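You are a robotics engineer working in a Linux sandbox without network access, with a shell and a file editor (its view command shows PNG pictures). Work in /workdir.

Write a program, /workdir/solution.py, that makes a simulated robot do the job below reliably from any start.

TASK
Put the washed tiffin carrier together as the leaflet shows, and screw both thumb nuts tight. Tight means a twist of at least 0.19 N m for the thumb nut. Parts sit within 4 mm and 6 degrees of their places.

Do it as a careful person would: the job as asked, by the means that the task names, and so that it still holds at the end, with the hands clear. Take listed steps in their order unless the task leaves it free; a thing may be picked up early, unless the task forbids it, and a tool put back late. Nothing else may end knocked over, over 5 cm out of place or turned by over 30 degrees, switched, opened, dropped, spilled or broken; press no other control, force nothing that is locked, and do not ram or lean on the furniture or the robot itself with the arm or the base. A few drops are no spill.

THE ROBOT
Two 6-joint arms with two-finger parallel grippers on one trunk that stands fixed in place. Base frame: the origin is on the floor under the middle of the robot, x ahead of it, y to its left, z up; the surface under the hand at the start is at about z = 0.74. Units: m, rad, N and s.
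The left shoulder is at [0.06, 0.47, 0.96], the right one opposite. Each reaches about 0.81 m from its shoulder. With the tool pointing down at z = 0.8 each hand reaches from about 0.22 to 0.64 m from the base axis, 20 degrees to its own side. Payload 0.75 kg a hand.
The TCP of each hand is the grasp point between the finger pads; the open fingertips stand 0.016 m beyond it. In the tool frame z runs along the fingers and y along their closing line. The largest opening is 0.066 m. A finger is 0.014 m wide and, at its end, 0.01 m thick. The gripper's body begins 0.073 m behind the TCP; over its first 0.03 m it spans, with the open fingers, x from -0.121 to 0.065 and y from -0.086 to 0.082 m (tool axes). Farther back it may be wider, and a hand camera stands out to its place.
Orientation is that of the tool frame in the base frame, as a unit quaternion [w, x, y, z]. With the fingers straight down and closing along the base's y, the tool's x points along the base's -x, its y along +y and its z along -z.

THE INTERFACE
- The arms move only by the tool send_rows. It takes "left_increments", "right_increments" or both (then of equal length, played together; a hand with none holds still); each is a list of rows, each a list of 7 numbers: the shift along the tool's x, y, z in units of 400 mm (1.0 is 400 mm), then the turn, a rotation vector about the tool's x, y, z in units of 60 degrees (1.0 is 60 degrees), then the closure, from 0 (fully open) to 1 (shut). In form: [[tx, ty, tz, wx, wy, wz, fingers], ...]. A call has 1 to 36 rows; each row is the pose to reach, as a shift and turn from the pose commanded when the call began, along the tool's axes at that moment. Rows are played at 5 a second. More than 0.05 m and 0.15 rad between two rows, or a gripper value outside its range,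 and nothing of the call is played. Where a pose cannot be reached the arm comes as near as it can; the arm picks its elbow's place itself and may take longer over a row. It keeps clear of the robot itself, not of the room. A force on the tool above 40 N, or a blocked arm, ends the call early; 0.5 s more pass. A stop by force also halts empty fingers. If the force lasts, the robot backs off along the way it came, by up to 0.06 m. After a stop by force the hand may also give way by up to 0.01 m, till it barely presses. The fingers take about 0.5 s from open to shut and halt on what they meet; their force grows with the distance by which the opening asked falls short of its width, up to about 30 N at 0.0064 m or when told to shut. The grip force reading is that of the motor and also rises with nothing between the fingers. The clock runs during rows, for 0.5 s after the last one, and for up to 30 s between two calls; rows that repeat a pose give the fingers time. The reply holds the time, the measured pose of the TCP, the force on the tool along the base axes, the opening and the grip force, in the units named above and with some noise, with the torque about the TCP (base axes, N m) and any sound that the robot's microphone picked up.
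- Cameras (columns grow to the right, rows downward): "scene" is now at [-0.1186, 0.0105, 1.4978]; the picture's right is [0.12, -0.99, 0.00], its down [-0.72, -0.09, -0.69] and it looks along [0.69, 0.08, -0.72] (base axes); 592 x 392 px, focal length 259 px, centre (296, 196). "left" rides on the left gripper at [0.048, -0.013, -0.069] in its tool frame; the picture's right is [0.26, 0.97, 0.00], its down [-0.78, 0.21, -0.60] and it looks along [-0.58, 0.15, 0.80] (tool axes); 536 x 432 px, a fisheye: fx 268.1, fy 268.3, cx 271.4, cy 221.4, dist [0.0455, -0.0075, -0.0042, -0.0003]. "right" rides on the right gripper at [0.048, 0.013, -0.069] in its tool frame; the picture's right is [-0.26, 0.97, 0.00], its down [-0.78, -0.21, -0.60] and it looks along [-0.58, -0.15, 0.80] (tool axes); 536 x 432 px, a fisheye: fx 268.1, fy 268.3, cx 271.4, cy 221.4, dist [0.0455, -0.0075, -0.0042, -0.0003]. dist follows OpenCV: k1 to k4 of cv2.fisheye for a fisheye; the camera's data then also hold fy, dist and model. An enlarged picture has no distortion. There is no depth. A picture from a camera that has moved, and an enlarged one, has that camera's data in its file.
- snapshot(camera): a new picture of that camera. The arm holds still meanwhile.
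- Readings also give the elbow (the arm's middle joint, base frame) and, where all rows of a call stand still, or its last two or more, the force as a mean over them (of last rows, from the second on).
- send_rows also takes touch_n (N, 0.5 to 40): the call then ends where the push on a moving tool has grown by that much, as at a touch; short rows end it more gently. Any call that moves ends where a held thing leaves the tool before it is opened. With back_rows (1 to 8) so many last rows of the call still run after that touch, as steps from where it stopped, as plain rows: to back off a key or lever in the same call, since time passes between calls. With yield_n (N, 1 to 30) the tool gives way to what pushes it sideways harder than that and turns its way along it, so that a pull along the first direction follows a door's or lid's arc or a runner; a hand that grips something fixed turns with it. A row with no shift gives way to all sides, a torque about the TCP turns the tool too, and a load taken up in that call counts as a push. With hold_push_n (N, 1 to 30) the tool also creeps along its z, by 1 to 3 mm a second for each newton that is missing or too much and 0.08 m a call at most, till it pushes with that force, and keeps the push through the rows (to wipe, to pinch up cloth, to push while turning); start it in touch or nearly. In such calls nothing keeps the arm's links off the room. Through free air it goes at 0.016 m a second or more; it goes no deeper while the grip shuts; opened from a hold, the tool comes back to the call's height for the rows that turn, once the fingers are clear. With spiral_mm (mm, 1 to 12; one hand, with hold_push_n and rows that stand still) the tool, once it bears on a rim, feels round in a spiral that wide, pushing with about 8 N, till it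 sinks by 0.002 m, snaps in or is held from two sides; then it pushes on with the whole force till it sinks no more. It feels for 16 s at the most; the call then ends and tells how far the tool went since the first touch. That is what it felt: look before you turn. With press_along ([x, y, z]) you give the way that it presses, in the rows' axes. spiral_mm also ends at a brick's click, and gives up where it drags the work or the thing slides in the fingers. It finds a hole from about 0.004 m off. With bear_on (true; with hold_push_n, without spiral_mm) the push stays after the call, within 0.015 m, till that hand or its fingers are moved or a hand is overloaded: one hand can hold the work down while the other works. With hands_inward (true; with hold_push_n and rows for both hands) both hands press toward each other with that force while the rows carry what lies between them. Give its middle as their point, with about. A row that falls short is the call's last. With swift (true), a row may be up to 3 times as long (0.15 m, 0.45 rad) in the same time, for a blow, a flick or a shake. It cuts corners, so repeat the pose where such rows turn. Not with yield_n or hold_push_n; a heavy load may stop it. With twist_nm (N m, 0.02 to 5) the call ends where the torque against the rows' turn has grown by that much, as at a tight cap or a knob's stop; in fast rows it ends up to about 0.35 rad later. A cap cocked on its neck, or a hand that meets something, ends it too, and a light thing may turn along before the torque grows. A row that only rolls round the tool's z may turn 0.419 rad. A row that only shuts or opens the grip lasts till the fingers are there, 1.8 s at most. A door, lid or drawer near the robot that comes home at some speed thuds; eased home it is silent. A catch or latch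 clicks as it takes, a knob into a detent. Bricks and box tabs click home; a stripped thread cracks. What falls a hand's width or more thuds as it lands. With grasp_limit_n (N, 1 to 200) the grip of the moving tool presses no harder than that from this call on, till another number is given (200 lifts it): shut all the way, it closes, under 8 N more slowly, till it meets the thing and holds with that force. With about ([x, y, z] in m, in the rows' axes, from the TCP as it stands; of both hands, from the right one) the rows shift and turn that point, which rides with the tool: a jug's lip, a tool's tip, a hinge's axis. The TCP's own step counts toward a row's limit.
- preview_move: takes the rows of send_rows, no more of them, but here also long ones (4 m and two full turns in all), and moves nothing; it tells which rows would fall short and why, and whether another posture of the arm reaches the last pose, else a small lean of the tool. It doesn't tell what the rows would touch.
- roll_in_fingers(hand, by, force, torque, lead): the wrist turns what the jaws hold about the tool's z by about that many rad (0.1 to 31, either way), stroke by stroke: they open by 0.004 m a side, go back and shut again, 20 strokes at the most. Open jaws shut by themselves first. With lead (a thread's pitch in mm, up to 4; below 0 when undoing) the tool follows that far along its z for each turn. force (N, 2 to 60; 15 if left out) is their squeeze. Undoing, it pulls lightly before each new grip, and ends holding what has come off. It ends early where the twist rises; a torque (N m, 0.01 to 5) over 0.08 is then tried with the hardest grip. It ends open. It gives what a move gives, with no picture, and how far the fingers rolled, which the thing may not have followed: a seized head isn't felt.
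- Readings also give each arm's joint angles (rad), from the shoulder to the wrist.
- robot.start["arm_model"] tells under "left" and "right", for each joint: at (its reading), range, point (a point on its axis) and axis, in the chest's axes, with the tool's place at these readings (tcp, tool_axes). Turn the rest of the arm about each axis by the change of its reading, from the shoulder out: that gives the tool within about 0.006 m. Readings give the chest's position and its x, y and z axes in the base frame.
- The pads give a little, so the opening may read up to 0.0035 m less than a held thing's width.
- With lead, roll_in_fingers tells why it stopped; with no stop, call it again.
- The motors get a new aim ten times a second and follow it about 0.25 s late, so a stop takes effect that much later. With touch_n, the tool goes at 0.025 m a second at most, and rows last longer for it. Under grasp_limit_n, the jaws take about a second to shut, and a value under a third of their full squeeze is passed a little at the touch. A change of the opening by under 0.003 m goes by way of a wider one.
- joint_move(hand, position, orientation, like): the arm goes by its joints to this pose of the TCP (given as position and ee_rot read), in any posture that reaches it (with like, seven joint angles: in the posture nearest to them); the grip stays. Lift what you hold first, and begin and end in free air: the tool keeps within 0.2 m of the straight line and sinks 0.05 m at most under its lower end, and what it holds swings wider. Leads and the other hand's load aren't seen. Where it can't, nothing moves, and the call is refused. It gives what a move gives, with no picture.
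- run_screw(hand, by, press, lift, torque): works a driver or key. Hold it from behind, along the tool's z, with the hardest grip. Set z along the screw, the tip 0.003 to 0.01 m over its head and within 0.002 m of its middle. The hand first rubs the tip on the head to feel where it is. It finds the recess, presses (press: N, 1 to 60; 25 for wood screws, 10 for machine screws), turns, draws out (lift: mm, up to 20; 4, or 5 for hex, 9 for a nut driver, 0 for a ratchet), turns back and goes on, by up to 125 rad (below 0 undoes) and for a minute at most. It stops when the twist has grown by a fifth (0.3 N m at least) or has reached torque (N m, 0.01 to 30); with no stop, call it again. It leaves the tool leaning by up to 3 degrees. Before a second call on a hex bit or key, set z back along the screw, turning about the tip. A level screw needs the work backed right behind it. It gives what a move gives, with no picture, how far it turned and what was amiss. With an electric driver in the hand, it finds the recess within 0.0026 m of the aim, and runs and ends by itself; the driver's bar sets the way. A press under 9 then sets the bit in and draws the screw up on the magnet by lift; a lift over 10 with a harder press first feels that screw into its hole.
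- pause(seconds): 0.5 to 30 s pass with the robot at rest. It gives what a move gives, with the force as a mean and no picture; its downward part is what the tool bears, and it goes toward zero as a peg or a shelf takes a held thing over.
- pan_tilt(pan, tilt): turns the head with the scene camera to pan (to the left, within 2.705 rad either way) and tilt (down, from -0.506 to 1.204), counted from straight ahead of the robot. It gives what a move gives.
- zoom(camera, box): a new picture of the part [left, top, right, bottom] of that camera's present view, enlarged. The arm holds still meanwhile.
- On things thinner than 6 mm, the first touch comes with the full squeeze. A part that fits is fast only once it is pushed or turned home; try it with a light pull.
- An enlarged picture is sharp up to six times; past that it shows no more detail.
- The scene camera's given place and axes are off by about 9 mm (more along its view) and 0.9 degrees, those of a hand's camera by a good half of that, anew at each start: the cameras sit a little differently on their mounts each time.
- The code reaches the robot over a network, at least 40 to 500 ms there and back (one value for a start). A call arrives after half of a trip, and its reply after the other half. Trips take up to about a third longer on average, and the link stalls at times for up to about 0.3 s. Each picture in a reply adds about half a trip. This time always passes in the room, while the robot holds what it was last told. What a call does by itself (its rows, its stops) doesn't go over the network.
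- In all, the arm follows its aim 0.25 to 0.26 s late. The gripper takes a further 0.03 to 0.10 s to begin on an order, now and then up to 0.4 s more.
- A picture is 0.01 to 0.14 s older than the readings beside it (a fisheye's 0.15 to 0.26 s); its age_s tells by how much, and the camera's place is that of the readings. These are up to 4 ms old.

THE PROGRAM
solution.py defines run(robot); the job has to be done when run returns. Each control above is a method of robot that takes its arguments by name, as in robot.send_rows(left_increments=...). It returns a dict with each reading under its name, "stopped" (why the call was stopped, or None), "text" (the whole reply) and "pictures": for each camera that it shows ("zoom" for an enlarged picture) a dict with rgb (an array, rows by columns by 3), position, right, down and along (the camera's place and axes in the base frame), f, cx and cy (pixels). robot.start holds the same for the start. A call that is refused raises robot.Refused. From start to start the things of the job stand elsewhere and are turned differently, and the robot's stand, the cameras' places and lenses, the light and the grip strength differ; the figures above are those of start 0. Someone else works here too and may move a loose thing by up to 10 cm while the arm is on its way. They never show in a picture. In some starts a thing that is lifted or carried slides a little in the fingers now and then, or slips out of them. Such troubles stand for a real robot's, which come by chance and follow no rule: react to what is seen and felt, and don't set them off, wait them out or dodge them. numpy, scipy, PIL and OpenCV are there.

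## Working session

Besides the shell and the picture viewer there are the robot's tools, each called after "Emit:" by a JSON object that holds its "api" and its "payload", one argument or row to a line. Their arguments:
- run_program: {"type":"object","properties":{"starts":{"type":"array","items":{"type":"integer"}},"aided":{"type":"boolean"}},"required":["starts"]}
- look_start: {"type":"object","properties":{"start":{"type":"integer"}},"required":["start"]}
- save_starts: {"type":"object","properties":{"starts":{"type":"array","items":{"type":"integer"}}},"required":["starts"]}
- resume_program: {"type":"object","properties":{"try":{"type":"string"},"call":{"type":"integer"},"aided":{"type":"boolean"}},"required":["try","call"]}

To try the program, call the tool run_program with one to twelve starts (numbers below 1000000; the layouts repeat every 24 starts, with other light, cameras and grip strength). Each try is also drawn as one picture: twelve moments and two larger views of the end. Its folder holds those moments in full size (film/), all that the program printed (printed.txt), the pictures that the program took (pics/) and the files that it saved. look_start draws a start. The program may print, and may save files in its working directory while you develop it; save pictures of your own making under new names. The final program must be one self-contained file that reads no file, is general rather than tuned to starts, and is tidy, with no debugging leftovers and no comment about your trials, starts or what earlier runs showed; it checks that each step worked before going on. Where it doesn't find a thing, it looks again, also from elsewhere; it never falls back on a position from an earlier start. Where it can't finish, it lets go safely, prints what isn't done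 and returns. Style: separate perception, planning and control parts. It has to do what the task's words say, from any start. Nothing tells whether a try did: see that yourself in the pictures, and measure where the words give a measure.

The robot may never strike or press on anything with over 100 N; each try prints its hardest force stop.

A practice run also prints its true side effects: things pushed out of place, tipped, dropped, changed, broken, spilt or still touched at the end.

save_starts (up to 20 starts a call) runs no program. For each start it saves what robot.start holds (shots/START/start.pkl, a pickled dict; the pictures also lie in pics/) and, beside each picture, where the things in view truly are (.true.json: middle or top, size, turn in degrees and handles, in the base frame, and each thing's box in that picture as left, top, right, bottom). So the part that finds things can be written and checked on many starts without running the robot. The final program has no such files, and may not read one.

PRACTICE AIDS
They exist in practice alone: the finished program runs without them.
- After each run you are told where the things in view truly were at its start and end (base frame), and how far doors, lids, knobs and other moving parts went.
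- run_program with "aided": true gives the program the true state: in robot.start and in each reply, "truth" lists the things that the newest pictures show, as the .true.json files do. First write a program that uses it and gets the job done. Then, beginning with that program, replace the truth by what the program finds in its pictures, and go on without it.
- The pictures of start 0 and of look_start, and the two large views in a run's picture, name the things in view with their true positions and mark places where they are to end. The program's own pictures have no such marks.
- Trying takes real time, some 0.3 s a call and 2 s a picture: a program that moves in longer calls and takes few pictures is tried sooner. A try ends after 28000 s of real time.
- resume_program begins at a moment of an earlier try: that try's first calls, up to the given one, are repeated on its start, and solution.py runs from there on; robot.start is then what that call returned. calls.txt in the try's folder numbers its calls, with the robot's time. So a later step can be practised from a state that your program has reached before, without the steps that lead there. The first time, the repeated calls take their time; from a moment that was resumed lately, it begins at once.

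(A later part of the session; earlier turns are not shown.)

Emit:
{"api": "run_program", "payload": {
  "starts": [153,167,169,170,172,173,175,178,187,188,189,190],
  "aided": true
}}

```text
start 153: the program ran to its end; ended at 1338 s after 652 calls; force stops 0; side effects: none; picture: runs/041_start153/film.png
truly, at the start (base frame, m): carrier frame middle [0.438, -0.133, 0.841], turned 4.0 degrees; food tin middle [0.559, -0.411, 0.777], turned 41.0 degrees; food tin middle [0.35, 0.13, 0.777], turned -126.0 degrees; food tin middle [0.535, 0.043, 0.777], turned -83.0 degrees; tin lid middle [0.342, -0.426, 0.766], turned -68.0 degrees; carrying handle middle [0.577, -0.176, 0.786], turned -85.0 degrees; thumb nut middle [0.32, -0.264, 0.758], turned -137.0 degrees; thumb nut middle [0.313, -0.196, 0.758], turned 138.0 degrees; brown draining board middle [0.452, -0.18, 0.745], turned -88.0 degrees
truly, at the end (base frame, m): carrier frame middle [0.37, -0.026, 0.841], turned 100.0 degrees; food tin middle [0.37, -0.027, 0.783], turned 101.0 degrees; food tin middle [0.37, -0.027, 0.833], turned -80.0 degrees; food tin middle [0.369, -0.027, 0.883], turned -79.0 degrees; tin lid middle [0.37, -0.027, 0.921], turned -117.0 degrees; carrying handle middle [0.37, -0.026, 0.951], turned -80.0 degrees; thumb nut middle [0.383, -0.099, 0.927], turned -64.0 degrees; thumb nut middle [0.356, 0.047, 0.927], turned 59.0 degrees; steamer pot middle [0.372, 0.834, 0.827], turned -123.0 degrees
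Trouble: the nut or the frame is not where it should be

start 167: the program ran to its end; ended at 1415 s after 665 calls; force stops 0; side effects: none; picture: runs/041_start167/film.png
truly, at the start (base frame, m): carrier frame middle [0.366, -0.175, 0.841], turned 0.0 degrees; food tin middle [0.524, -0.404, 0.777], turned -49.0 degrees; food tin middle [0.296, 0.175, 0.777], turned -97.0 degrees; food tin middle [0.564, 0.078, 0.777], turned 100.0 degrees; tin lid middle [0.313, -0.394, 0.766], turned -112.0 degrees; carrying handle middle [0.637, -0.136, 0.752], turned -87.0 degrees; thumb nut middle [0.24, -0.126, 0.758], turned -134.0 degrees; thumb nut middle [0.216, -0.27, 0.748], turned 143.0 degrees; brown draining board middle [0.409, -0.118, 0.745], turned -87.0 degrees; tiffin carrier leaflet middle [0.771, -0.025, 0.873], turned -88.0 degrees
truly, at the end (base frame, m): carrier frame middle [0.364, -0.015, 0.841], turned 83.0 degrees; food tin middle [0.364, -0.015, 0.783], turned -97.0 degrees; food tin middle [0.364, -0.015, 0.833], turned 82.0 degrees; food tin middle [0.364, -0.016, 0.883], turned 83.0 degrees; tin lid middle [0.365, -0.015, 0.921], turned 167.0 degrees; carrying handle middle [0.365, -0.014, 0.951], turned 83.0 degrees; thumb nut middle [0.355, -0.088, 0.927], turned 117.0 degrees; thumb nut middle [0.372, 0.059, 0.927], turned 4.0 degrees; steamer pot middle [0.322, 0.884, 0.827], turned -123.0 degrees
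Trouble: the fingers missed the nut

start 169: the program ran to its end; ended at 1403 s after 640 calls; force stops 0; side effects: none; picture: runs/041_start169/film.png
truly, at the start (base frame, m): carrier frame middle [0.385, -0.06, 0.841], turned -90.0 degrees; food tin middle [0.548, -0.351, 0.777], turned -116.0 degrees; food tin middle [0.32, 0.148, 0.777], turned -96.0 degrees; food tin middle [0.515, 0.242, 0.777], turned 51.0 degrees; tin lid middle [0.292, -0.308, 0.766], turned 146.0 degrees; carrying handle middle [0.519, -0.126, 0.786], turned -75.0 degrees; thumb nut middle [0.305, -0.19, 0.758], turned -81.0 degrees; thumb nut middle [0.426, -0.186, 0.758], turned -25.0 degrees; brown draining board middle [0.405, -0.06, 0.745], turned -90.0 degrees; tiffin carrier leaflet middle [0.747, -0.008, 0.873], turned -91.0 degrees
truly, at the end (base frame, m): carrier frame middle [0.391, -0.021, 0.841], turned -96.0 degrees; food tin middle [0.391, -0.022, 0.783], turned -96.0 degrees; food tin middle [0.392, -0.021, 0.833], turned -96.0 degrees; food tin middle [0.392, -0.02, 0.883], turned 84.0 degrees; tin lid middle [0.392, -0.019, 0.921], turned -69.0 degrees; carrying handle middle [0.39, -0.02, 0.951], turned -96.0 degrees; thumb nut middle [0.383, -0.094, 0.927], turned -12.0 degrees; thumb nut middle [0.399, 0.053, 0.927], turned -95.0 degrees; steamer pot middle [0.322, 0.934, 0.827], turned -123.0 degrees

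start 170: the program ran to its end; ended at 1490 s after 692 calls; force stops 0; side effects: none; picture: runs/041_start170/film.png
truly, at the start (base frame, m): carrier frame middle [0.355, 0.081, 0.841], turned 99.0 degrees; food tin middle [0.548, -0.174, 0.777], turned -95.0 degrees; food tin middle [0.281, 0.305, 0.777], turned 99.0 degrees; food tin middle [0.522, 0.313, 0.777], turned -47.0 degrees; tin lid middle [0.297, -0.147, 0.766], turned -143.0 degrees; carrying handle middle [0.524, 0.091, 0.786], turned -87.0 degrees; thumb nut middle [0.608, 0.123, 0.748], turned -135.0 degrees; thumb nut middle [0.201, 0.108, 0.752], turned 129.0 degrees; brown draining board middle [0.399, 0.092, 0.745], turned -90.0 degrees; tiffin carrier leaflet middle [0.755, 0.045, 0.873], turned -88.0 degrees
truly, at the end (base frame, m): carrier frame middle [0.368, 0.007, 0.841], turned 71.0 degrees; food tin middle [0.369, 0.008, 0.783], turned -109.0 degrees; food tin middle [0.369, 0.008, 0.833], turned -109.0 degrees; food tin middle [0.368, 0.008, 0.883], turned -109.0 degrees; tin lid middle [0.368, 0.008, 0.921], turned -101.0 degrees; carrying handle middle [0.368, 0.008, 0.951], turned -109.0 degrees; thumb nut middle [0.392, 0.077, 0.927], turned 105.0 degrees; thumb nut middle [0.344, -0.063, 0.927], turned 159.0 degrees
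Trouble: the left arm was stopped: stopped in row 8 (left hand): the held thing left the tool; the commanded pose is now the measured one

start 172: the program ran to its end; ended at 1337 s after 621 calls; force stops 0; side effects: none; picture: runs/041_start172/film.png
truly, at the start (base frame, m): carrier frame middle [0.487, -0.124, 0.841], turned -89.0 degrees; food tin middle [0.627, -0.388, 0.777], turned 77.0 degrees; food tin middle [0.399, 0.178, 0.777], turned -23.0 degrees; food tin middle [0.594, 0.098, 0.777], turned -84.0 degrees; tin lid middle [0.447, -0.412, 0.766], turned -121.0 degrees; carrying handle middle [0.607, -0.098, 0.786], turned 89.0 degrees; thumb nut middle [0.328, -0.131, 0.758], turned -168.0 degrees; thumb nut middle [0.315, 0.02, 0.752], turned 177.0 degrees; brown draining board middle [0.507, -0.124, 0.745], turned -89.0 degrees
truly, at the end (base frame, m): carrier frame middle [0.403, 0.008, 0.841], turned -94.0 degrees; food tin middle [0.404, 0.007, 0.783], turned 86.0 degrees; food tin middle [0.404, 0.008, 0.833], turned 86.0 degrees; food tin middle [0.405, 0.009, 0.883], turned -94.0 degrees; tin lid middle [0.405, 0.01, 0.921], turned 176.0 degrees; carrying handle middle [0.404, 0.01, 0.951], turned 86.0 degrees; thumb nut middle [0.398, -0.065, 0.927], turned 100.0 degrees; thumb nut middle [0.408, 0.082, 0.927], turned -140.0 degrees; steamer pot middle [0.422, 0.834, 0.827], turned -123.0 degrees
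Trouble: the tin is not where it was

start 173: the program ran to its end; ended at 514 s after 245 calls; force stops 0; side effects: none; picture: runs/041_start173/film.png
truly, at the start (base frame, m): carrier frame middle [0.438, -0.078, 0.841], turned -90.0 degrees; food tin middle [0.62, -0.331, 0.777], turned 85.0 degrees; food tin middle [0.33, 0.191, 0.777], turned -53.0 degrees; food tin middle [0.566, 0.137, 0.777], turned 52.0 degrees; tin lid middle [0.336, -0.31, 0.766], turned -136.0 degrees; carrying handle middle [0.604, -0.097, 0.786], turned 64.0 degrees; thumb nut middle [0.256, -0.13, 0.748], turned -15.0 degrees; thumb nut middle [0.362, 0.055, 0.758], turned -158.0 degrees; brown draining board middle [0.458, -0.078, 0.745], turned -90.0 degrees
truly, at the end (base frame, m): carrier frame middle [0.374, -0.007, 0.841], turned -89.0 degrees; food tin middle [0.374, -0.006, 0.783], turned 91.0 degrees; food tin middle [0.374, -0.006, 0.833], turned 91.0 degrees; food tin middle [0.375, -0.006, 0.883], turned 91.0 degrees; tin lid middle [0.376, -0.005, 0.921], turned 137.0 degrees; carrying handle middle [0.514, -0.047, 0.762], turned 71.0 degrees; thumb nut middle [0.256, -0.13, 0.748], turned -15.0 degrees; thumb nut middle [0.431, 0.311, 0.748], turned -161.0 degrees; steamer pot middle [0.372, 0.934, 0.827], turned -123.0 degrees
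Trouble: the right arm was stopped: stopped in row 10 (right hand): the held thing left the tool; the commanded pose is now the measured one
Trouble: no hand can bring the handle to its place
Trouble: no hand can bring the handle to its place
Trouble: no hand can bring the handle to its place
Trouble: no hand can bring the handle to its place
Not done: a handle is not in its place
Not done: a nut is not in its place
Not done: a nut is not in its place
Not done: a nut is not tight
Not done: a nut is not tight

start 175: the program ran to its end; ended at 1187 s after 573 calls; force stops 0; side effects: none; picture: runs/041_start175/film.png
truly, at the start (base frame, m): carrier frame middle [0.453, 0.048, 0.841], turned -177.0 degrees; food tin middle [0.566, -0.197, 0.777], turned -154.0 degrees; food tin middle [0.405, 0.261, 0.777], turned -82.0 degrees; food tin middle [0.603, 0.191, 0.777], turned 179.0 degrees; tin lid middle [0.375, -0.213, 0.766], turned -91.0 degrees; carrying handle middle [0.516, -0.058, 0.786], turned -176.0 degrees; thumb nut middle [0.265, 0.079, 0.748], turned -168.0 degrees; thumb nut middle [0.279, -0.237, 0.758], turned -35.0 degrees; brown draining board middle [0.458, 0.006, 0.745], turned -91.0 degrees
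truly, at the end (base frame, m): carrier frame middle [0.37, 0.011, 0.841], turned -101.0 degrees; food tin middle [0.369, 0.011, 0.783], turned -101.0 degrees; food tin middle [0.37, 0.012, 0.833], turned -101.0 degrees; food tin middle [0.371, 0.011, 0.883], turned 79.0 degrees; tin lid middle [0.37, 0.01, 0.921], turned -161.0 degrees; carrying handle middle [0.371, 0.012, 0.951], turned -101.0 degrees; thumb nut middle [0.384, 0.084, 0.927], turned 147.0 degrees; thumb nut middle [0.357, -0.061, 0.927], turned 121.0 degrees

start 178: the program ran to its end; ended at 1340 s after 615 calls; force stops 0; side effects: none; picture: runs/041_start178/film.png
truly, at the start (base frame, m): carrier frame middle [0.386, -0.126, 0.841], turned -90.0 degrees; food tin middle [0.525, -0.385, 0.777], turned -7.0 degrees; food tin middle [0.331, 0.178, 0.777], turned 102.0 degrees; food tin middle [0.538, 0.122, 0.777], turned -166.0 degrees; tin lid middle [0.319, -0.389, 0.766], turned -97.0 degrees; carrying handle middle [0.549, -0.104, 0.786], turned -3.0 degrees; thumb nut middle [0.349, -0.278, 0.758], turned 49.0 degrees; thumb nut middle [0.215, -0.277, 0.752], turned 61.0 degrees; brown draining board middle [0.406, -0.126, 0.745], turned -90.0 degrees; tiffin carrier leaflet middle [0.757, -0.002, 0.873], turned -93.0 degrees
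truly, at the end (base frame, m): carrier frame middle [0.35, -0.031, 0.841], turned -97.0 degrees; food tin middle [0.35, -0.031, 0.783], turned 83.0 degrees; food tin middle [0.35, -0.032, 0.833], turned -97.0 degrees; food tin middle [0.351, -0.031, 0.883], turned 84.0 degrees; tin lid middle [0.352, -0.03, 0.921], turned 107.0 degrees; carrying handle middle [0.351, -0.031, 0.951], turned 83.0 degrees; thumb nut middle [0.358, 0.043, 0.927], turned -50.0 degrees; thumb nut middle [0.341, -0.104, 0.927], turned -63.0 degrees; steamer pot middle [0.322, 0.884, 0.827], turned -123.0 degrees
Trouble: the fingers missed the nut

start 187: the program ran to its end; ended at 1215 s after 586 calls; force stops 0; side effects: none; picture: runs/041_start187/film.png
truly, at the start (base frame, m): carrier frame middle [0.425, 0.018, 0.841], turned -90.0 degrees; food tin middle [0.536, -0.297, 0.777], turned -77.0 degrees; food tin middle [0.321, 0.308, 0.777], turned -99.0 degrees; food tin middle [0.571, 0.246, 0.777], turned -145.0 degrees; tin lid middle [0.355, -0.263, 0.766], turned -11.0 degrees; carrying handle middle [0.599, -0.002, 0.786], turned -143.0 degrees; thumb nut middle [0.29, 0.127, 0.758], turned 159.0 degrees; thumb nut middle [0.29, -0.001, 0.758], turned 88.0 degrees; brown draining board middle [0.445, 0.018, 0.745], turned -90.0 degrees
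truly, at the end (base frame, m): carrier frame middle [0.383, -0.009, 0.841], turned -101.0 degrees; food tin middle [0.384, -0.009, 0.783], turned -101.0 degrees; food tin middle [0.384, -0.01, 0.833], turned 78.0 degrees; food tin middle [0.383, -0.01, 0.883], turned -102.0 degrees; tin lid middle [0.382, -0.01, 0.921], turned -83.0 degrees; carrying handle middle [0.384, -0.008, 0.951], turned -102.0 degrees; thumb nut middle [0.398, 0.063, 0.927], turned 133.0 degrees; thumb nut middle [0.369, -0.082, 0.927], turned 78.0 degrees

start 188: the program ran to its end; ended at 1090 s after 527 calls; force stops 0; side effects: none; picture: runs/041_start188/film.png
truly, at the start (base frame, m): carrier frame middle [0.375, 0.018, 0.841], turned -91.0 degrees; food tin middle [0.514, -0.194, 0.777], turned 114.0 degrees; food tin middle [0.294, 0.261, 0.777], turned 73.0 degrees; food tin middle [0.554, 0.227, 0.777], turned -98.0 degrees; tin lid middle [0.312, -0.201, 0.766], turned -91.0 degrees; carrying handle middle [0.565, 0.027, 0.786], turned -92.0 degrees; thumb nut middle [0.235, 0.045, 0.758], turned 124.0 degrees; thumb nut middle [0.219, -0.221, 0.758], turned -62.0 degrees; brown draining board middle [0.395, 0.018, 0.745], turned -91.0 degrees
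truly, at the end (base frame, m): carrier frame middle [0.378, 0.021, 0.841], turned -100.0 degrees; food tin middle [0.377, 0.02, 0.783], turned 80.0 degrees; food tin middle [0.377, 0.021, 0.833], turned -99.0 degrees; food tin middle [0.377, 0.021, 0.883], turned -100.0 degrees; tin lid middle [0.376, 0.022, 0.921], turned -39.0 degrees; carrying handle middle [0.379, 0.022, 0.951], turned -100.0 degrees; thumb nut middle [0.391, 0.094, 0.927], turned 91.0 degrees; thumb nut middle [0.366, -0.052, 0.927], turned 175.0 degrees; steamer pot middle [0.322, 0.984, 0.827], turned -123.0 degrees

start 189: the program ran to its end; ended at 575 s after 257 calls; force stops 0; side effects: none; picture: runs/041_start189/film.png
truly, at the start (base frame, m): carrier frame middle [0.435, -0.01, 0.841], turned -90.0 degrees; food tin middle [0.545, -0.277, 0.777], turned -68.0 degrees; food tin middle [0.367, 0.29, 0.777], turned -118.0 degrees; food tin middle [0.597, 0.17, 0.777], turned 167.0 degrees; tin lid middle [0.329, -0.258, 0.766], turned 115.0 degrees; carrying handle middle [0.58, -0.01, 0.786], turned -87.0 degrees; thumb nut middle [0.255, -0.087, 0.748], turned 94.0 degrees; thumb nut middle [0.262, 0.014, 0.749], turned 59.0 degrees; brown draining board middle [0.455, -0.01, 0.745], turned -90.0 degrees
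truly, at the end (base frame, m): carrier frame middle [0.388, -0.003, 0.841], turned -87.0 degrees; food tin middle [0.387, -0.003, 0.783], turned -86.0 degrees; food tin middle [0.389, -0.003, 0.833], turned 92.0 degrees; food tin middle [0.389, -0.004, 0.883], turned 93.0 degrees; tin lid middle [0.389, -0.003, 0.921], turned 13.0 degrees; carrying handle middle [0.621, -0.008, 0.761], turned -87.0 degrees; thumb nut middle [0.255, -0.087, 0.748], turned 94.0 degrees; thumb nut middle [0.494, 0.387, 0.748], turned 62.0 degrees; steamer pot middle [0.372, 0.984, 0.827], turned -123.0 degrees
Trouble: the right arm was stopped: stopped in row 8 (right hand): the held thing left the tool; the commanded pose is now the measured one
Trouble: no hand can bring the handle to its place
Trouble: no hand can bring the handle to its place
Trouble: no hand can bring the handle to its place
Trouble: no hand can bring the handle to its place
Not done: a handle is not in its place
Not done: a nut is not in its place
Not done: a nut is not in its place
Not done: a nut is not tight
Not done: a nut is not tight

start 190: the program ran to its end; ended at 1286 s after 630 calls; force stops 0; side effects: none; picture: runs/041_start190/film.png
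truly, at the start (base frame, m): carrier frame middle [0.427, 0.023, 0.841], turned -91.0 degrees; food tin middle [0.578, -0.266, 0.777], turned 114.0 degrees; food tin middle [0.353, 0.338, 0.777], turned -14.0 degrees; food tin middle [0.593, 0.236, 0.777], turned -6.0 degrees; tin lid middle [0.372, -0.276, 0.766], turned -2.0 degrees; carrying handle middle [0.588, 0.063, 0.786], turned 81.0 degrees; thumb nut middle [0.269, -0.099, 0.758], turned -135.0 degrees; thumb nut middle [0.509, -0.093, 0.758], turned 142.0 degrees; brown draining board middle [0.447, 0.022, 0.745], turned -91.0 degrees
truly, at the end (base frame, m): carrier frame middle [0.384, 0.013, 0.841], turned -98.0 degrees; food tin middle [0.384, 0.013, 0.783], turned 83.0 degrees; food tin middle [0.383, 0.013, 0.833], turned 81.0 degrees; food tin middle [0.383, 0.013, 0.883], turned -98.0 degrees; tin lid middle [0.382, 0.014, 0.921], turned -100.0 degrees; carrying handle middle [0.384, 0.015, 0.951], turned 82.0 degrees; thumb nut middle [0.373, -0.06, 0.927], turned -180.0 degrees; thumb nut middle [0.394, 0.087, 0.927], turned 178.0 degrees
```

```bash
cd /workdir; ls; ls dev; ls runs | tail -15; wc -l dev/p*.py
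```

```text
dev
pics
runs
shots
solution.py
start0
tmp
__pycache__
a_dither.py
a_prof.py
ang.py
base.py
bench.py
build.py
calib.py
cyc.py
dbg.py
det.py
devtools.py
ed.py
fake.py
fits.py
header.txt
hts.py
hz.py
ident.py
kin.py
lag.py
log.txt
looks.py
meas.py
mk_nuts.py
mock.py
mont.py
off.py
off2.py
p1_geometry.py
p2_vision.py
p3_parts.py
p4_linkage.py
p5_arm.py
p6_scene.py
p7_eyes.py
p8_planner.py
p9_job.py
pecks.py
ramp.py
replay.py
shapes_param.py
snd.py
snd2.py
sol_dev.py
st.py
stead.py
strokes.py
t_clear.py
t_dark.py
t_exec.py
t_f.py
t_false.py
t_first.py
t_first2.py
t_hand.py
t_level.py
t_lost.py
t_lug.py
t_nut2.py
t_nut3.py
t_nut4.py
t_nuts.py
t_obs.py
t_obs2.py
t_plan.py
t_pre.py
t_st.py
t_surv2.py
t_survey.py
t_swing.py
t_top.py
t_trunk.py
t_up.py
t_up2.py
t_why.py
t_yaw.py
t_yaw2.py
tape.pkl
tp.sh
tr.py
tr2.py
trunkgap.py
turns.py
x_bare.py
x_cycle.py
x_dither.py
x_prof.py
x_spiral.py
zst.py
zst2.py
040_start155
040_start159
040_start167
041_start153
041_start167
041_start169
041_start170
041_start172
041_start173
041_start175
041_start178
041_start187
041_start188
041_start189
041_start190
   109 dev/p1_geometry.py
   459 dev/p2_vision.py
   195 dev/p3_parts.py
    83 dev/p4_linkage.py
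   222 dev/p5_arm.py
   378 dev/p6_scene.py
   254 dev/p7_eyes.py
   424 dev/p8_planner.py
   494 dev/p9_job.py
    21 dev/pecks.py
  2639 total
```

```bash
cd /workdir; cat dev/p8_planner.py
```

```text
from p7_eyes import *  #DEV
from collections import namedtuple
from scipy.sparse.csgraph import dijkstra

# ======================================================================================
# Planning: how to hold each part, where the frame should stand, and which way the arms go.
# ======================================================================================

DOWN = np.diag([-1.0, 1.0, -1.0])       # the fingers straight down
BACK_OFF, LIFT = 0.065, 0.04            # from where the hand comes to a part, and how far it first lifts it
OVER_NUT = 0.04                         # from where it comes to a nut on its rod
STEADY_LEAN = 35 * DEG                  # of the hand that steadies the carrier by one nut
RISKY = 4.0                             # what a pose costs that leaves the arm or the hand hardly any room
Grasps = namedtuple("Grasps", "poses openings costs")
Transfer = namedtuple("Transfer", "arm grasp opening goal seats cost")


def pinches(contact, closing, leans, opening, cost=0.0, rolls=(0,), beyond=6 * MM, way=-EZ):
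    """Grasps that come this way to one spot, which lies beyond the TCP.

    They lean about the closing line and roll about the line across it.
    """
    found = []
    for lean in np.array(leans) * DEG:
        for roll in np.array(rolls) * DEG:
            rolled = rot(cross(way, closing) * roll)
            along = rolled @ rot(closing * lean) @ way
            for sign in (1, -1):
                place = pose(contact - beyond * along, axes_from(sign * rolled @ closing, along))
                found.append((place, opening, cost + 0.8 * min(lean ** 2, 0.7) + roll ** 2))
    return found


@lru_cache(None)
def grasps_for(kind):
    """The tool's poses in the part's frame, without those in which the open hand would touch the part."""
    leans, around = (0, 12, -12, 24, -24, 36, -36, 48, -48, 58, -58), np.arange(0, 180, 15) * DEG
    if kind is TIN:
        sets = [pinches(side * 59 * MM * heading(turn) + mm(0, 0, z), heading(turn), some, 28 * MM, cost + 0.8 * np.cos(turn) ** 2)
                for z, some, cost in ((37, leans[:7], 0), (43, leans[7:9], 0.6))
                for turn in np.arange(30, 151, 15) * DEG for side in (1, -1)]
    elif kind is LID:
        sets = [pinches(mm(0, 0, 24.5), heading(turn), leans, 46 * MM) for turn in around[::2]]
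    elif kind is NUT:
        sets = [pinches(EZ * (NUT_MIDDLE + rise), heading(turn), np.unique(np.outer(some, (1, -1))), 44 * MM, 200 * abs(rise),
                        beyond=NUT_GRIP - NUT_MIDDLE)
                for rise, some in ((0, (0, 15, 30, 45, 56, 67, 90, 120)), (3.5 * MM, (40, 56)), (-5 * MM, (130, 145)))
                for turn in around[::2]]
    elif kind is HANDLE:
        sets = [pinches(EZ * BAR_Z, EY, leans[:7], 38 * MM, rolls=(0, 15, -15, 30, -30, 45, -45))]
        sets += [pinches(mm(x * end, 4 * side, z), closing, range(-45, 46, 15), 20 * MM, 0.4, beyond=8 * MM, way=-side * EY)
                 for x, z, closing in ((35.3, 25, EX), (35.3, 38, EX), (60, 1.5, EZ)) for end in (1, -1) for side in (1, -1)]
    else:
        sets = [pinches(mm(end * 74.1, 0, 157), EX, leans, 32 * MM) for end in (1, -1)]
    usable = [(place, opening, cost) for place, opening, cost in sum(sets, [])
              if hand_shape(round(opening / MM), 0).distance(apply(inverse(place), kind.shape.skin)) > 1.5 * MM]
    return Grasps(*map(np.array, zip(*usable)))


def backed_off(tool, distance=BACK_OFF):
    return tool @ pose(-EZ * distance)


def seat_poses(scene, part):
    """The poses, all equally good, in which the part sits in its place."""
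    turns = np.arange(0, 360, 180 if part.kind in (TIN, HANDLE) else 15) * DEG
    return scene.frame.pose @ part.seat @ about_z(turns)


def clearing_lift(scene, place):
    """How far a part in this place is lifted before it is carried off; in the frame that is above the rods."""
    below_top = scene.frame.pose[2, 3] + ROD_TOP - place[2, 3]
    return below_top + 14 * MM if scene.over_frame(place) and below_top > -4 * MM else LIFT


def nut_grasp(side, height, lean=0.0):
    """The tool on a nut on its rod, in the frame's axes: its camera toward the handle, its wrist leaning away.

    Leaning fingers hold the nut higher up, or their lower corners would pinch the handle's foot as well.
    """
    along = rot(EY * side * lean) @ -EZ
    contact = np.array([side * ROD_X, 0, height + NUT_GRIP - 6 * MM + 4 * MM * np.sin(lean)])
    return pose(contact - 6 * MM * along, axes_from(side * EY, along))


def parking(arm):
    return pose((0.33, 0.62 * arm.side, 1.03), DOWN)


def lookouts(arm):
    """Poses high over the table, from which the hand's camera sees what the head does not."""
    return [pose((x, arm.side * y, 1.02), rot(EZ * arm.side * turn * DEG) @ DOWN)
            for x, y, turn in ((0.33, 0.3, -30), (0.36, 0.14, -80), (0.3, 0.12, -140), (0.3, 0.3, -140),
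                               (0.4, 0.15, 0), (0.4, 0.3, 70), (0.45, 0.25, -50))]


class Obstacles:
    """Tells how much room things have among the given solids and over the table."""

    def __init__(self, scene, solids):
        self.scene = scene
        self.clouds = [apply(solid.pose, solid.shape.skin) for solid in solids]
        self.boxes = np.array([(cloud.min(0), cloud.max(0)) for cloud in self.clouds])

    def gap(self, things, enough=0.03, table=True):
        least = enough
        for thing in things:
            skin = apply(thing.pose, thing.shape.skin)
            low, high = skin.min(0) - enough, skin.max(0) + enough
            if table and low[2] < TABLE_TOP + BOARD_SIZE[2]:
                least = min(least, self.scene.headroom(skin))
            for k in np.flatnonzero((self.boxes[:, 0] < high).all(1) & (self.boxes[:, 1] > low).all(1)):
                near = self.clouds[k][((self.clouds[k] > low) & (self.clouds[k] < high)).all(1)]
                least = min(least, thing.shape.distance(apply(inverse(thing.pose), near)))
            if least < 0:
                break
        return least


def reach_costs(arm, tools):
    """What it costs to bring the tool to each pose: more near the arm's limits, and infinite beyond them."""
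    room = arm.linkage.room(arm.linkage.joints(tools))
    hopeful = (room > -0.3) & (tools[..., 2, 2] < -0.25)
    room[~hopeful] = -1
    if hopeful.any():
        room[hopeful] = arm.linkage.room(arm.joints_for(tools[hopeful]))
    return np.where(room > 0.04, 4 * np.maximum(0.6 - room, 0) ** 2 + RISKY * (room < 0.12), np.inf)


class Planner:
    def __init__(self, scene, arms):
        self.scene, self.arms = scene, arms
        self.failed = []        # arms and grasps with which the part now at hand did not get to its place

    def other(self, arm):
        return self.arms[arm is self.arms[0]]

    def arm_for(self, nut):
        """The arm on whose side the nut's rod stands."""
        return self.arms[int(nut.seat[0, 3] * self.scene.frame.pose[1, 0] < 0)]

    def nut_tool(self, nut, lean=0.0):
        return self.scene.frame.pose @ nut_grasp(np.sign(nut.seat[0, 3]), nut.seat[2, 3], lean)

    def gaps(self, arm, enough):
        """A function that tells how much room the arm and its load have in a posture."""
        obstacles = Obstacles(self.scene, self.scene.solids(arm.held) + self.other(arm).solids())

        def gap(q):
            things = arm.solids(q)
            load = [Node(things[0].pose @ arm.in_hand, arm.held.shape)] if arm.held else []
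            return min(obstacles.gap(things + load, enough), arm.trunk_room(q) + 5 * MM)
        return gap

    def route(self, arm, goal):
        """Postures that lead from the present one to the goal posture, clear of everything."""
        for margin in (0.02, 0.008):
            if arm.linkage.room(goal) > 0 and (path := self._route(arm, goal, margin)) is not None:
                return path
        raise Trouble(f"there is no clear way for the {arm.name} arm")

    def _route(self, arm, goal, margin):
        start, gap = arm.joints, self.gaps(arm, margin)
        stops = [start, goal]
        for q in (start, goal, (start + goal) / 2):
            tool = arm.linkage.tool(q)
            inward = -heading(q[0])
            stops += [arm.linkage.joints(shifted(tool, EZ * up + inward * back))
                      for up in (0.04, 0.08, 0.13, 0.19, 0.26) for back in (0, 0.05, 0.12)]
        stops = np.array(stops[:2] + [q for q in stops[2:] if arm.linkage.room(q) > 0.08 and gap(q) > 0.95 * margin])
        tools = arm.linkage.tool(stops)
        lengths = (np.linalg.norm(tools[:, None, :3, 3] - tools[:, :3, 3], axis=-1) +
                   0.08 * np.abs(stops[:, None] - stops).max(-1) + 0.02)
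        end_gaps, cleared = np.array([gap(start), gap(goal)]), set()

        def is_clear(a, b):
            shares = np.linspace(0, 1, int(lengths[a, b] / 0.012) + 2)[1:-1]
            for share in np.random.default_rng(0).permutation(shares):
                q = stops[a] + share * (stops[b] - stops[a])
                from_ends = np.linalg.norm(arm.linkage.tool(q)[:3, 3] - tools[:2, :3, 3], axis=1)
                if gap(q) < min(0.95 * margin, *(end_gaps - 2 * MM + 0.12 * from_ends)):
                    return False
            return True

        while True:
            distance, previous = dijkstra(lengths, indices=0, return_predecessors=True)
            if np.isinf(distance[1]) or end_gaps[1] < 0:
                return None
            chain = [1]
            while chain[0]:
                chain.insert(0, previous[chain[0]])
            for leg in set(zip(chain, chain[1:])) - cleared:
                if not is_clear(*leg):
                    lengths[leg] = lengths[leg[::-1]] = np.inf
                    break
                cleared.add(leg)
            else:
                return stops[chain[1:]]

    def watching_pose(self, arm, targets):
        """A pose on the idle hand's own side from which its camera sees the targets, which lie near the rods' tops."""
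        middle, poses, eyes, costs = targets.mean(0), [], [], []
        for bearing, rise, distance, dip in grid(np.arange(20, 161, 10) * DEG, np.array([10, 20, 30]) * DEG, (0.23, 0.27, 0.31),
                                                 np.array([40, 50, 60, 70]) * DEG, 0, 0)[:, :4]:
            outward = heading(arm.side * bearing)
            eyes.append(middle + distance * (outward * np.cos(rise) + EZ * np.sin(rise)))
            rotation = axes_from(cross(outward, EZ), -EZ * np.cos(dip) - outward * np.sin(dip))
            poses.append(pose(eyes[-1] - rotation @ arm.mount[:3, 3], rotation))
            off_axis = np.arccos(unit(rotation @ (-0.25, 0, 1)) @ unit(middle - eyes[-1]))
            costs.append(8 * off_axis ** 2 + 3 * distance + rise + 0.6 * abs(outward @ self.scene.frame.pose[:3, 0]))
        screens = self.scene.solids(self.scene.frame, *self.scene.nuts, self.other(arm).held) + self.other(arm).solids()
        probes = (targets[:, None] + 8 * MM * np.r_[np.eye(3)[:2], -np.eye(3)[:2]]).reshape(-1, 3)
        costs = costs + reach_costs(arm, np.array(poses))
        for k in np.flatnonzero(np.isfinite(costs)):
            costs[k] += 3 * hidden_by(screens, eyes[k], probes).mean()
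        obstacles = Obstacles(self.scene, self.scene.solids() + self.other(arm).solids())
        for k in np.argsort(costs)[:np.isfinite(costs).sum()]:
            if obstacles.gap(arm.solids(arm.joints_for(poses[k])), 0.05) > 0.045:
                print('   watch', k, costs[k].round(2), (eyes[k] - middle).round(2))  #DEV
                return poses[k]
        raise Trouble(f"the {arm.name} hand finds no place to watch from")

    def viewpoint(self, nut):
        """The arm, a grasp, and the pose before that grasp from which to have a close look at a loose nut, if any."""
        grasps, obstacles = grasps_for(NUT), Obstacles(self.scene, self.scene.solids())
        tools = backed_off(pose(nut.pose[:3, 3]) @ grasps.poses, BACK_OFF + 0.02)
        costs = np.array([reach_costs(arm, tools) + grasps.costs for arm in self.arms]) + self._shunned(grasps)
        for k in np.argsort(costs, None)[:np.isfinite(costs).sum()]:
            arm, grasp, tool = self.arms[k // len(tools)], grasps.poses[k % len(tools)], tools[k % len(tools)]
            if obstacles.gap(arm.solids(arm.joints_for(tool))) > 0.02 and not self._screened(arm, tool, nut):
                return arm, grasp, tool
        return None

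    def stopovers(self, part, solids=None):
        """Poses in which the part can be put down, with room for a hand round it: for either arm and for both."""
        spots = spots_between((0.2, -0.4), (0.56, 0.4), 0.02)
        margins = self.scene.board_margin(spots)
        beside = np.minimum(-margins, self.scene.table_margin(spots)) > part.shape.radius + 0.01
        spots = spots[(margins > min(part.shape.radius + 0.005, 0.045)) | beside]
        spots[:, 2] = self.scene.level(spots)
        cloud = np.concatenate([apply(solid.pose, solid.shape.skin[::3]) for solid in solids or self.scene.solids(part)])
        keep_off = min(part.shape.radius, 0.065) + np.clip(cloud[:, 2] - TABLE_TOP - 0.04, 0, 0.06)
        room = np.array([(np.linalg.norm(cloud[:, :2] - spot[:2], axis=1) - keep_off).min() for spot in spots])
        reaches = [np.linalg.norm(spots[:, :2] - arm.linkage.shoulder[:2], axis=1) for arm in self.arms]
        chosen = np.zeros((0, 3))
        for reach in [np.max(reaches, 0), *reaches] * 3:
            free = (room > -0.015) & (np.linalg.norm(spots[:, None] - chosen, axis=-1) > 0.06).all(1)
            if free.any():
                chosen = np.r_[chosen, spots[free][[np.argmin((np.maximum(reach - 0.48, 0) - np.minimum(room, 0.05))[free])]]]
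        stances = part.kind.stances(30 * DEG, True)
        return shifted(stances[stances[:, 2, 2] > -0.5], chosen[:, None]).reshape(-1, 4, 4)

    def seating_cost(self, part):
        transfer = self.try_transfer(part, seat_poses(self.scene, part), seats=True, most_stops=0)
        return transfer.cost if transfer else np.inf

    def share_rods(self):
        """Gives the loose nuts the free rods to which they are most easily brought."""
        nuts, rods = self.scene.nuts, pose([(side * ROD_X, 0, THREAD_START) for side in (1, -1)])

        def cost(nut, rod):
            if nut.seated or nut.pose is None:
                return 100 * (nut.seated and nut.seat[0, 3] != rod[0, 3])
            nut.seat = rod
            return min(self.seating_cost(nut), 4 + tilt_of(nut.pose) + norm((self.scene.frame.pose @ rod - nut.pose)[:2, 3]))

        for nut, rod in zip(nuts, min(rods, rods[::-1], key=lambda order: sum(map(cost, nuts, order)))):
            if not nut.seated:
                nut.seat = rod

    def waiting_places(self, part, station):
        """Where the part had better wait, if it would be hard to get at beside a stack on that station."""
        scene, present = self.scene, [Node(solid.pose, solid.shape) for solid in self.scene.solids(part)]
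        with scene.foreseen(station, part):
            if (as_it_lies := self.seating_cost(part)) < 1.1:
                return []
            places, costs = self.stopovers(part, present + scene.solids(part)), []
            places, alike = places[places[:, 2, 2] > 0.9], 12 if part.kind.round else 1
            for part.pose in places[::alike]:
                costs += [self.seating_cost(part)] * alike
        places = places[np.less(costs, min(as_it_lies - 0.5, min(costs, default=0) + 0.3))]
        transfer = len(places) and self.try_transfer(part, places)
        return places if transfer and transfer.cost < as_it_lies else []

    def try_transfer(self, *arguments, **options):
        try:
            return self.transfer(*arguments, **options)
        except Trouble:
            return None

    def transfer(self, part, goals, seats=False, most_stops=2):
        """The first transfer on the cheapest way of the part to any of the goals, directly or by way of the table.

        A part that is in a hand begins its way as it is held. Grasps that have failed on it are shunned.
        """
        grasps, holders = grasps_for(part.kind), [arm for arm in self.arms if arm.held is part]
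        for arm in holders:
            held = (inverse(arm.in_hand), arm.opening + 0.018, 0.0)
            grasps = Grasps(*(np.concatenate([[one], others]) for one, others in zip(held, grasps)))
        obstacles = Obstacles(self.scene, self.scene.solids(part))
        places = np.concatenate([[part.pose], goals, self.stopovers(part) if most_stops else goals[:0]])
        lifts = np.array([clearing_lift(self.scene, place) if part.kind is not FRAME else LIFT for place in places])
        tools, ends = places[:, None] @ grasps.poses, slice(1, 1 + len(goals))
        for arm in holders:
            tools[:, 0] = self.off_the_table(arm, tools[:, 0])
        costs = np.full((2,) + tools.shape[:2], np.inf)
        costs[:, :ends.stop] = self._hold_costs(tools[:ends.stop], lifts[:ends.stop]) + grasps.costs / 2
        tested, found = np.zeros(costs.shape, bool), []
        if seats and part.kind is NUT:
            costs[:, ends] += 0.3 * np.linalg.norm(rotvec(tools[ends] @ inverse(self.nut_tool(part))), axis=-1)
        costs[:, 0] += self._shunned(grasps)
        for arm in holders:
            hold = self.arms.index(arm), 0, 0
            costs[:, 0], costs[hold], tested[hold] = np.inf, 0.0, True
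        for stops in range(most_stops + 1):
            if stops == 1:
                lying = 0.3 * (places[ends.stop:, 2:3, 2] < 0.9)
                costs[:, ends.stop:] = self._hold_costs(tools[ends.stop:], lifts[ends.stop:]) + grasps.costs / 2 + lying
            for _ in range(600 if found else 3000):
                legs = cheapest_legs(costs, len(goals), stops)
                holds = [(arm, place, grasp) for arm, grasp, *both in legs for place in both]
                doubtful = [hold for hold in holds if not tested[hold]]
                if not doubtful:
                    break
                arm, place, grasp = doubtful[0]
                alike = np.abs(tools[..., :3, :] - tools[place, grasp, :3]).max((2, 3)) < 1e-6
                alike &= ~tested[arm] & np.isfinite(costs[arm])
                tested[arm] |= alike
                costs[arm, alike] += self._crowding(self.arms[arm], obstacles, Node(places[place], part.shape), tools[place, grasp],
                                                    grasps.openings[grasp], lifts[place], place > len(goals) * seats)
            if legs and not doubtful:
                arm, grasp, _, place = legs[0]
                print('   plan', part.name, legs, [round(float(costs[hold]), 2) for hold in holds], tested.sum())  #DEV
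                found.append(Transfer(self.arms[arm], grasps.poses[grasp], grasps.openings[grasp], places[place],
                                      seats and not stops, sum(costs[hold] for hold in holds)))
                if max(costs[hold] for hold in holds) < RISKY:
                    break
        if not found:
            raise Trouble(f"no hand can bring the {part.name} to its place")
        return min(found, key=lambda transfer: transfer.cost)

    def off_the_table(self, arm, tools):
        """The poses, raised a little where the fingers would touch the table as they let go."""
        corners = np.swapaxes(tools[..., :3, :3] @ arm.hand(arm.opening + 0.018).corners.T + tools[..., :3, 3:], -1, -2)
        return shifted(tools, EZ * np.clip(1.5 * MM - self.scene.headroom(corners), 0, 8 * MM)[..., None])

    def _shunned(self, grasps):
        """By arm and grasp, what it costs that it is like one that has failed."""
        costs = np.zeros((2, len(grasps.poses)))
        for arm, grasp in self.failed:
            costs[self.arms.index(arm)] += 0.7 * (np.abs(grasps.poses - grasp).max((1, 2)) < 0.3)
        return costs

    def _hold_costs(self, tools, lifts):
        """By arm, place and grasp, as far as reach and the table allow."""
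        lowest = (tools[..., 2, :3] @ hand_shape(40, 0).corners.T).min(-1) + tools[..., 2, 3]
        usable = lowest > self.scene.level(tools[..., :3, 3], -0.02) + 0.8 * MM
        raised = shifted(tools, lifts[:, None, None] * EZ)
        costs = np.full((2,) + usable.shape, np.inf)
        for table, arm in zip(costs, self.arms):
            table[usable] = np.max([reach_costs(arm, poses[usable]) for poses in (tools, raised, backed_off(tools))], 0)
        return costs + 0.8 * (1 + tools[..., 2, 2])

    def _crowding(self, arm, obstacles, thing, tool, opening, lift, is_stopover):
        """What it costs that the hand comes near other things as it takes the thing there or leaves it."""
        tools = [backed_off(tool, share * BACK_OFF) for share in (0, 0.3, 0.6, 1)]
        tools += [shifted(tool, EZ * lift * share) for share in (0.25, 0.5, 0.75, 1)]
        if self.scene.headroom(apply(tool, arm.hand(opening).skin)) < 0.8 * MM:
            return np.inf
        postures = arm.joints_for(np.array(tools))
        gap = min(obstacles.gap(arm.solids(postures, opening), 0.015, table=False), arm.trunk_room(postures, opening))
        if is_stopover:
            coming_down = [Node(shifted(thing.pose, EZ * lift * share), thing.shape) for share in (0, 0.5, 1)]
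            gap = min(gap, obstacles.gap(coming_down, 0.015, table=False) - 5 * MM)
        if gap < MM:
            return np.inf
        return (0.015 - gap) * 60 + RISKY * (gap < 3 * MM) + 2 * self._screened(arm, backed_off(tool), thing)

    def _screened(self, arm, tool, thing):
        """The share of a thing that the trunk hides from the camera of a hand in this pose."""
        eye = (tool @ arm.mount)[:3, 3] - EX * 8 * MM
        return hidden_by([self.scene.trunk], eye, apply(thing.pose, thing.shape.skin[::20])).mean()

    def stations(self):
        """Poses for the frame, the best first, in which each arm can work at the rod on its side."""
        frame = self.scene.frame
        steps = grid(span(0.2, 0.008), span(0.3, 0.0125), 0, 0, 0, span(90 * DEG, 10 * DEG))
        places = nudged(upright(*frame.pose[:2, 3], TABLE_TOP + BOARD_SIZE[2], yaw_of(frame.pose)), steps)
        margins = np.min([self.scene.board_margin(places[:, :3] @ (x, 0, 0, 1)) for x in (ROD_X, -ROD_X)], 0)
        usable = (margins > 0.025) & (np.abs(places[:, 1, 0]) > np.cos(25 * DEG)) & (np.abs(places[:, 1, 3]) < 0.15)
        steps, places, margins = steps[usable], places[usable], margins[usable]
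        costs = (steps.any(1) * 0.5 + 1.5 * np.linalg.norm(steps[:, :2], axis=1) + 0.2 * np.abs(steps[:, 5]) +
                 1.5 * places[:, 0, 0] ** 2 + 10 * np.maximum(0.33 - places[:, 0, 3], 0) + 25 * np.maximum(0.07 - margins, 0))
        for arm in self.arms:
            facing = np.where(places[:, 1:2, :1] * arm.side > 0, places, places @ upright(0, 0, 0, np.pi))
            tools = [backed_off(nut_grasp(1, THREAD_START, lean), OVER_NUT) for lean in (0, STEADY_LEAN)]
            reach = reach_costs(arm, facing[:, None] @ tools).max(1)
            costs += reach + 5 * np.maximum(reach - 0.4, 0)
        for part in self.scene.parts:
            if part is not frame and part.pose is not None:
                crowding = 12 * (0.16 - np.linalg.norm(places[:, :2, 3] - part.pose[:2, 3], axis=1))
                costs += crowding.clip(0, 0.3 if part.kind is NUT else None)
        obstacles = Obstacles(self.scene, self.scene.solids(frame, *self.scene.nuts))
        for k in np.argsort(costs)[:np.isfinite(costs).sum()]:
            if not steps[k].any() or obstacles.gap([Node(places[k], frame.shape)], table=False) > 0.012:
                print('   station', places[k][:2, 3].round(3), steps[k].round(3), costs[k].round(2))  #DEV
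                yield places[k]


def cheapest_legs(costs, goals, stopovers):
    """Legs (arm, grasp, from, to) from place 0 to one of the next goals places, through so many of the rest."""
    number = np.arange(costs.shape[1])
    totals, stages = np.where(number == 0, 0.0, np.inf), []
    for allowed in [number > goals] * stopovers + [(number > 0) & (number <= goals)]:
        taken = costs + totals[:, None]
        brought = costs + taken.min(1, keepdims=True)
        totals = np.where(allowed, brought.min((0, 2)), np.inf)
        stages.append((taken, brought))
    legs, place = [], int(totals.argmin())
    for taken, brought in reversed(stages) if np.isfinite(totals[place]) else ():
        arm, grasp = divmod(int(brought[:, place].argmin()), costs.shape[2])
        end, place = place, int(taken[arm, :, grasp].argmin())
        legs.insert(0, (arm, grasp, place, end))
    return legs
```

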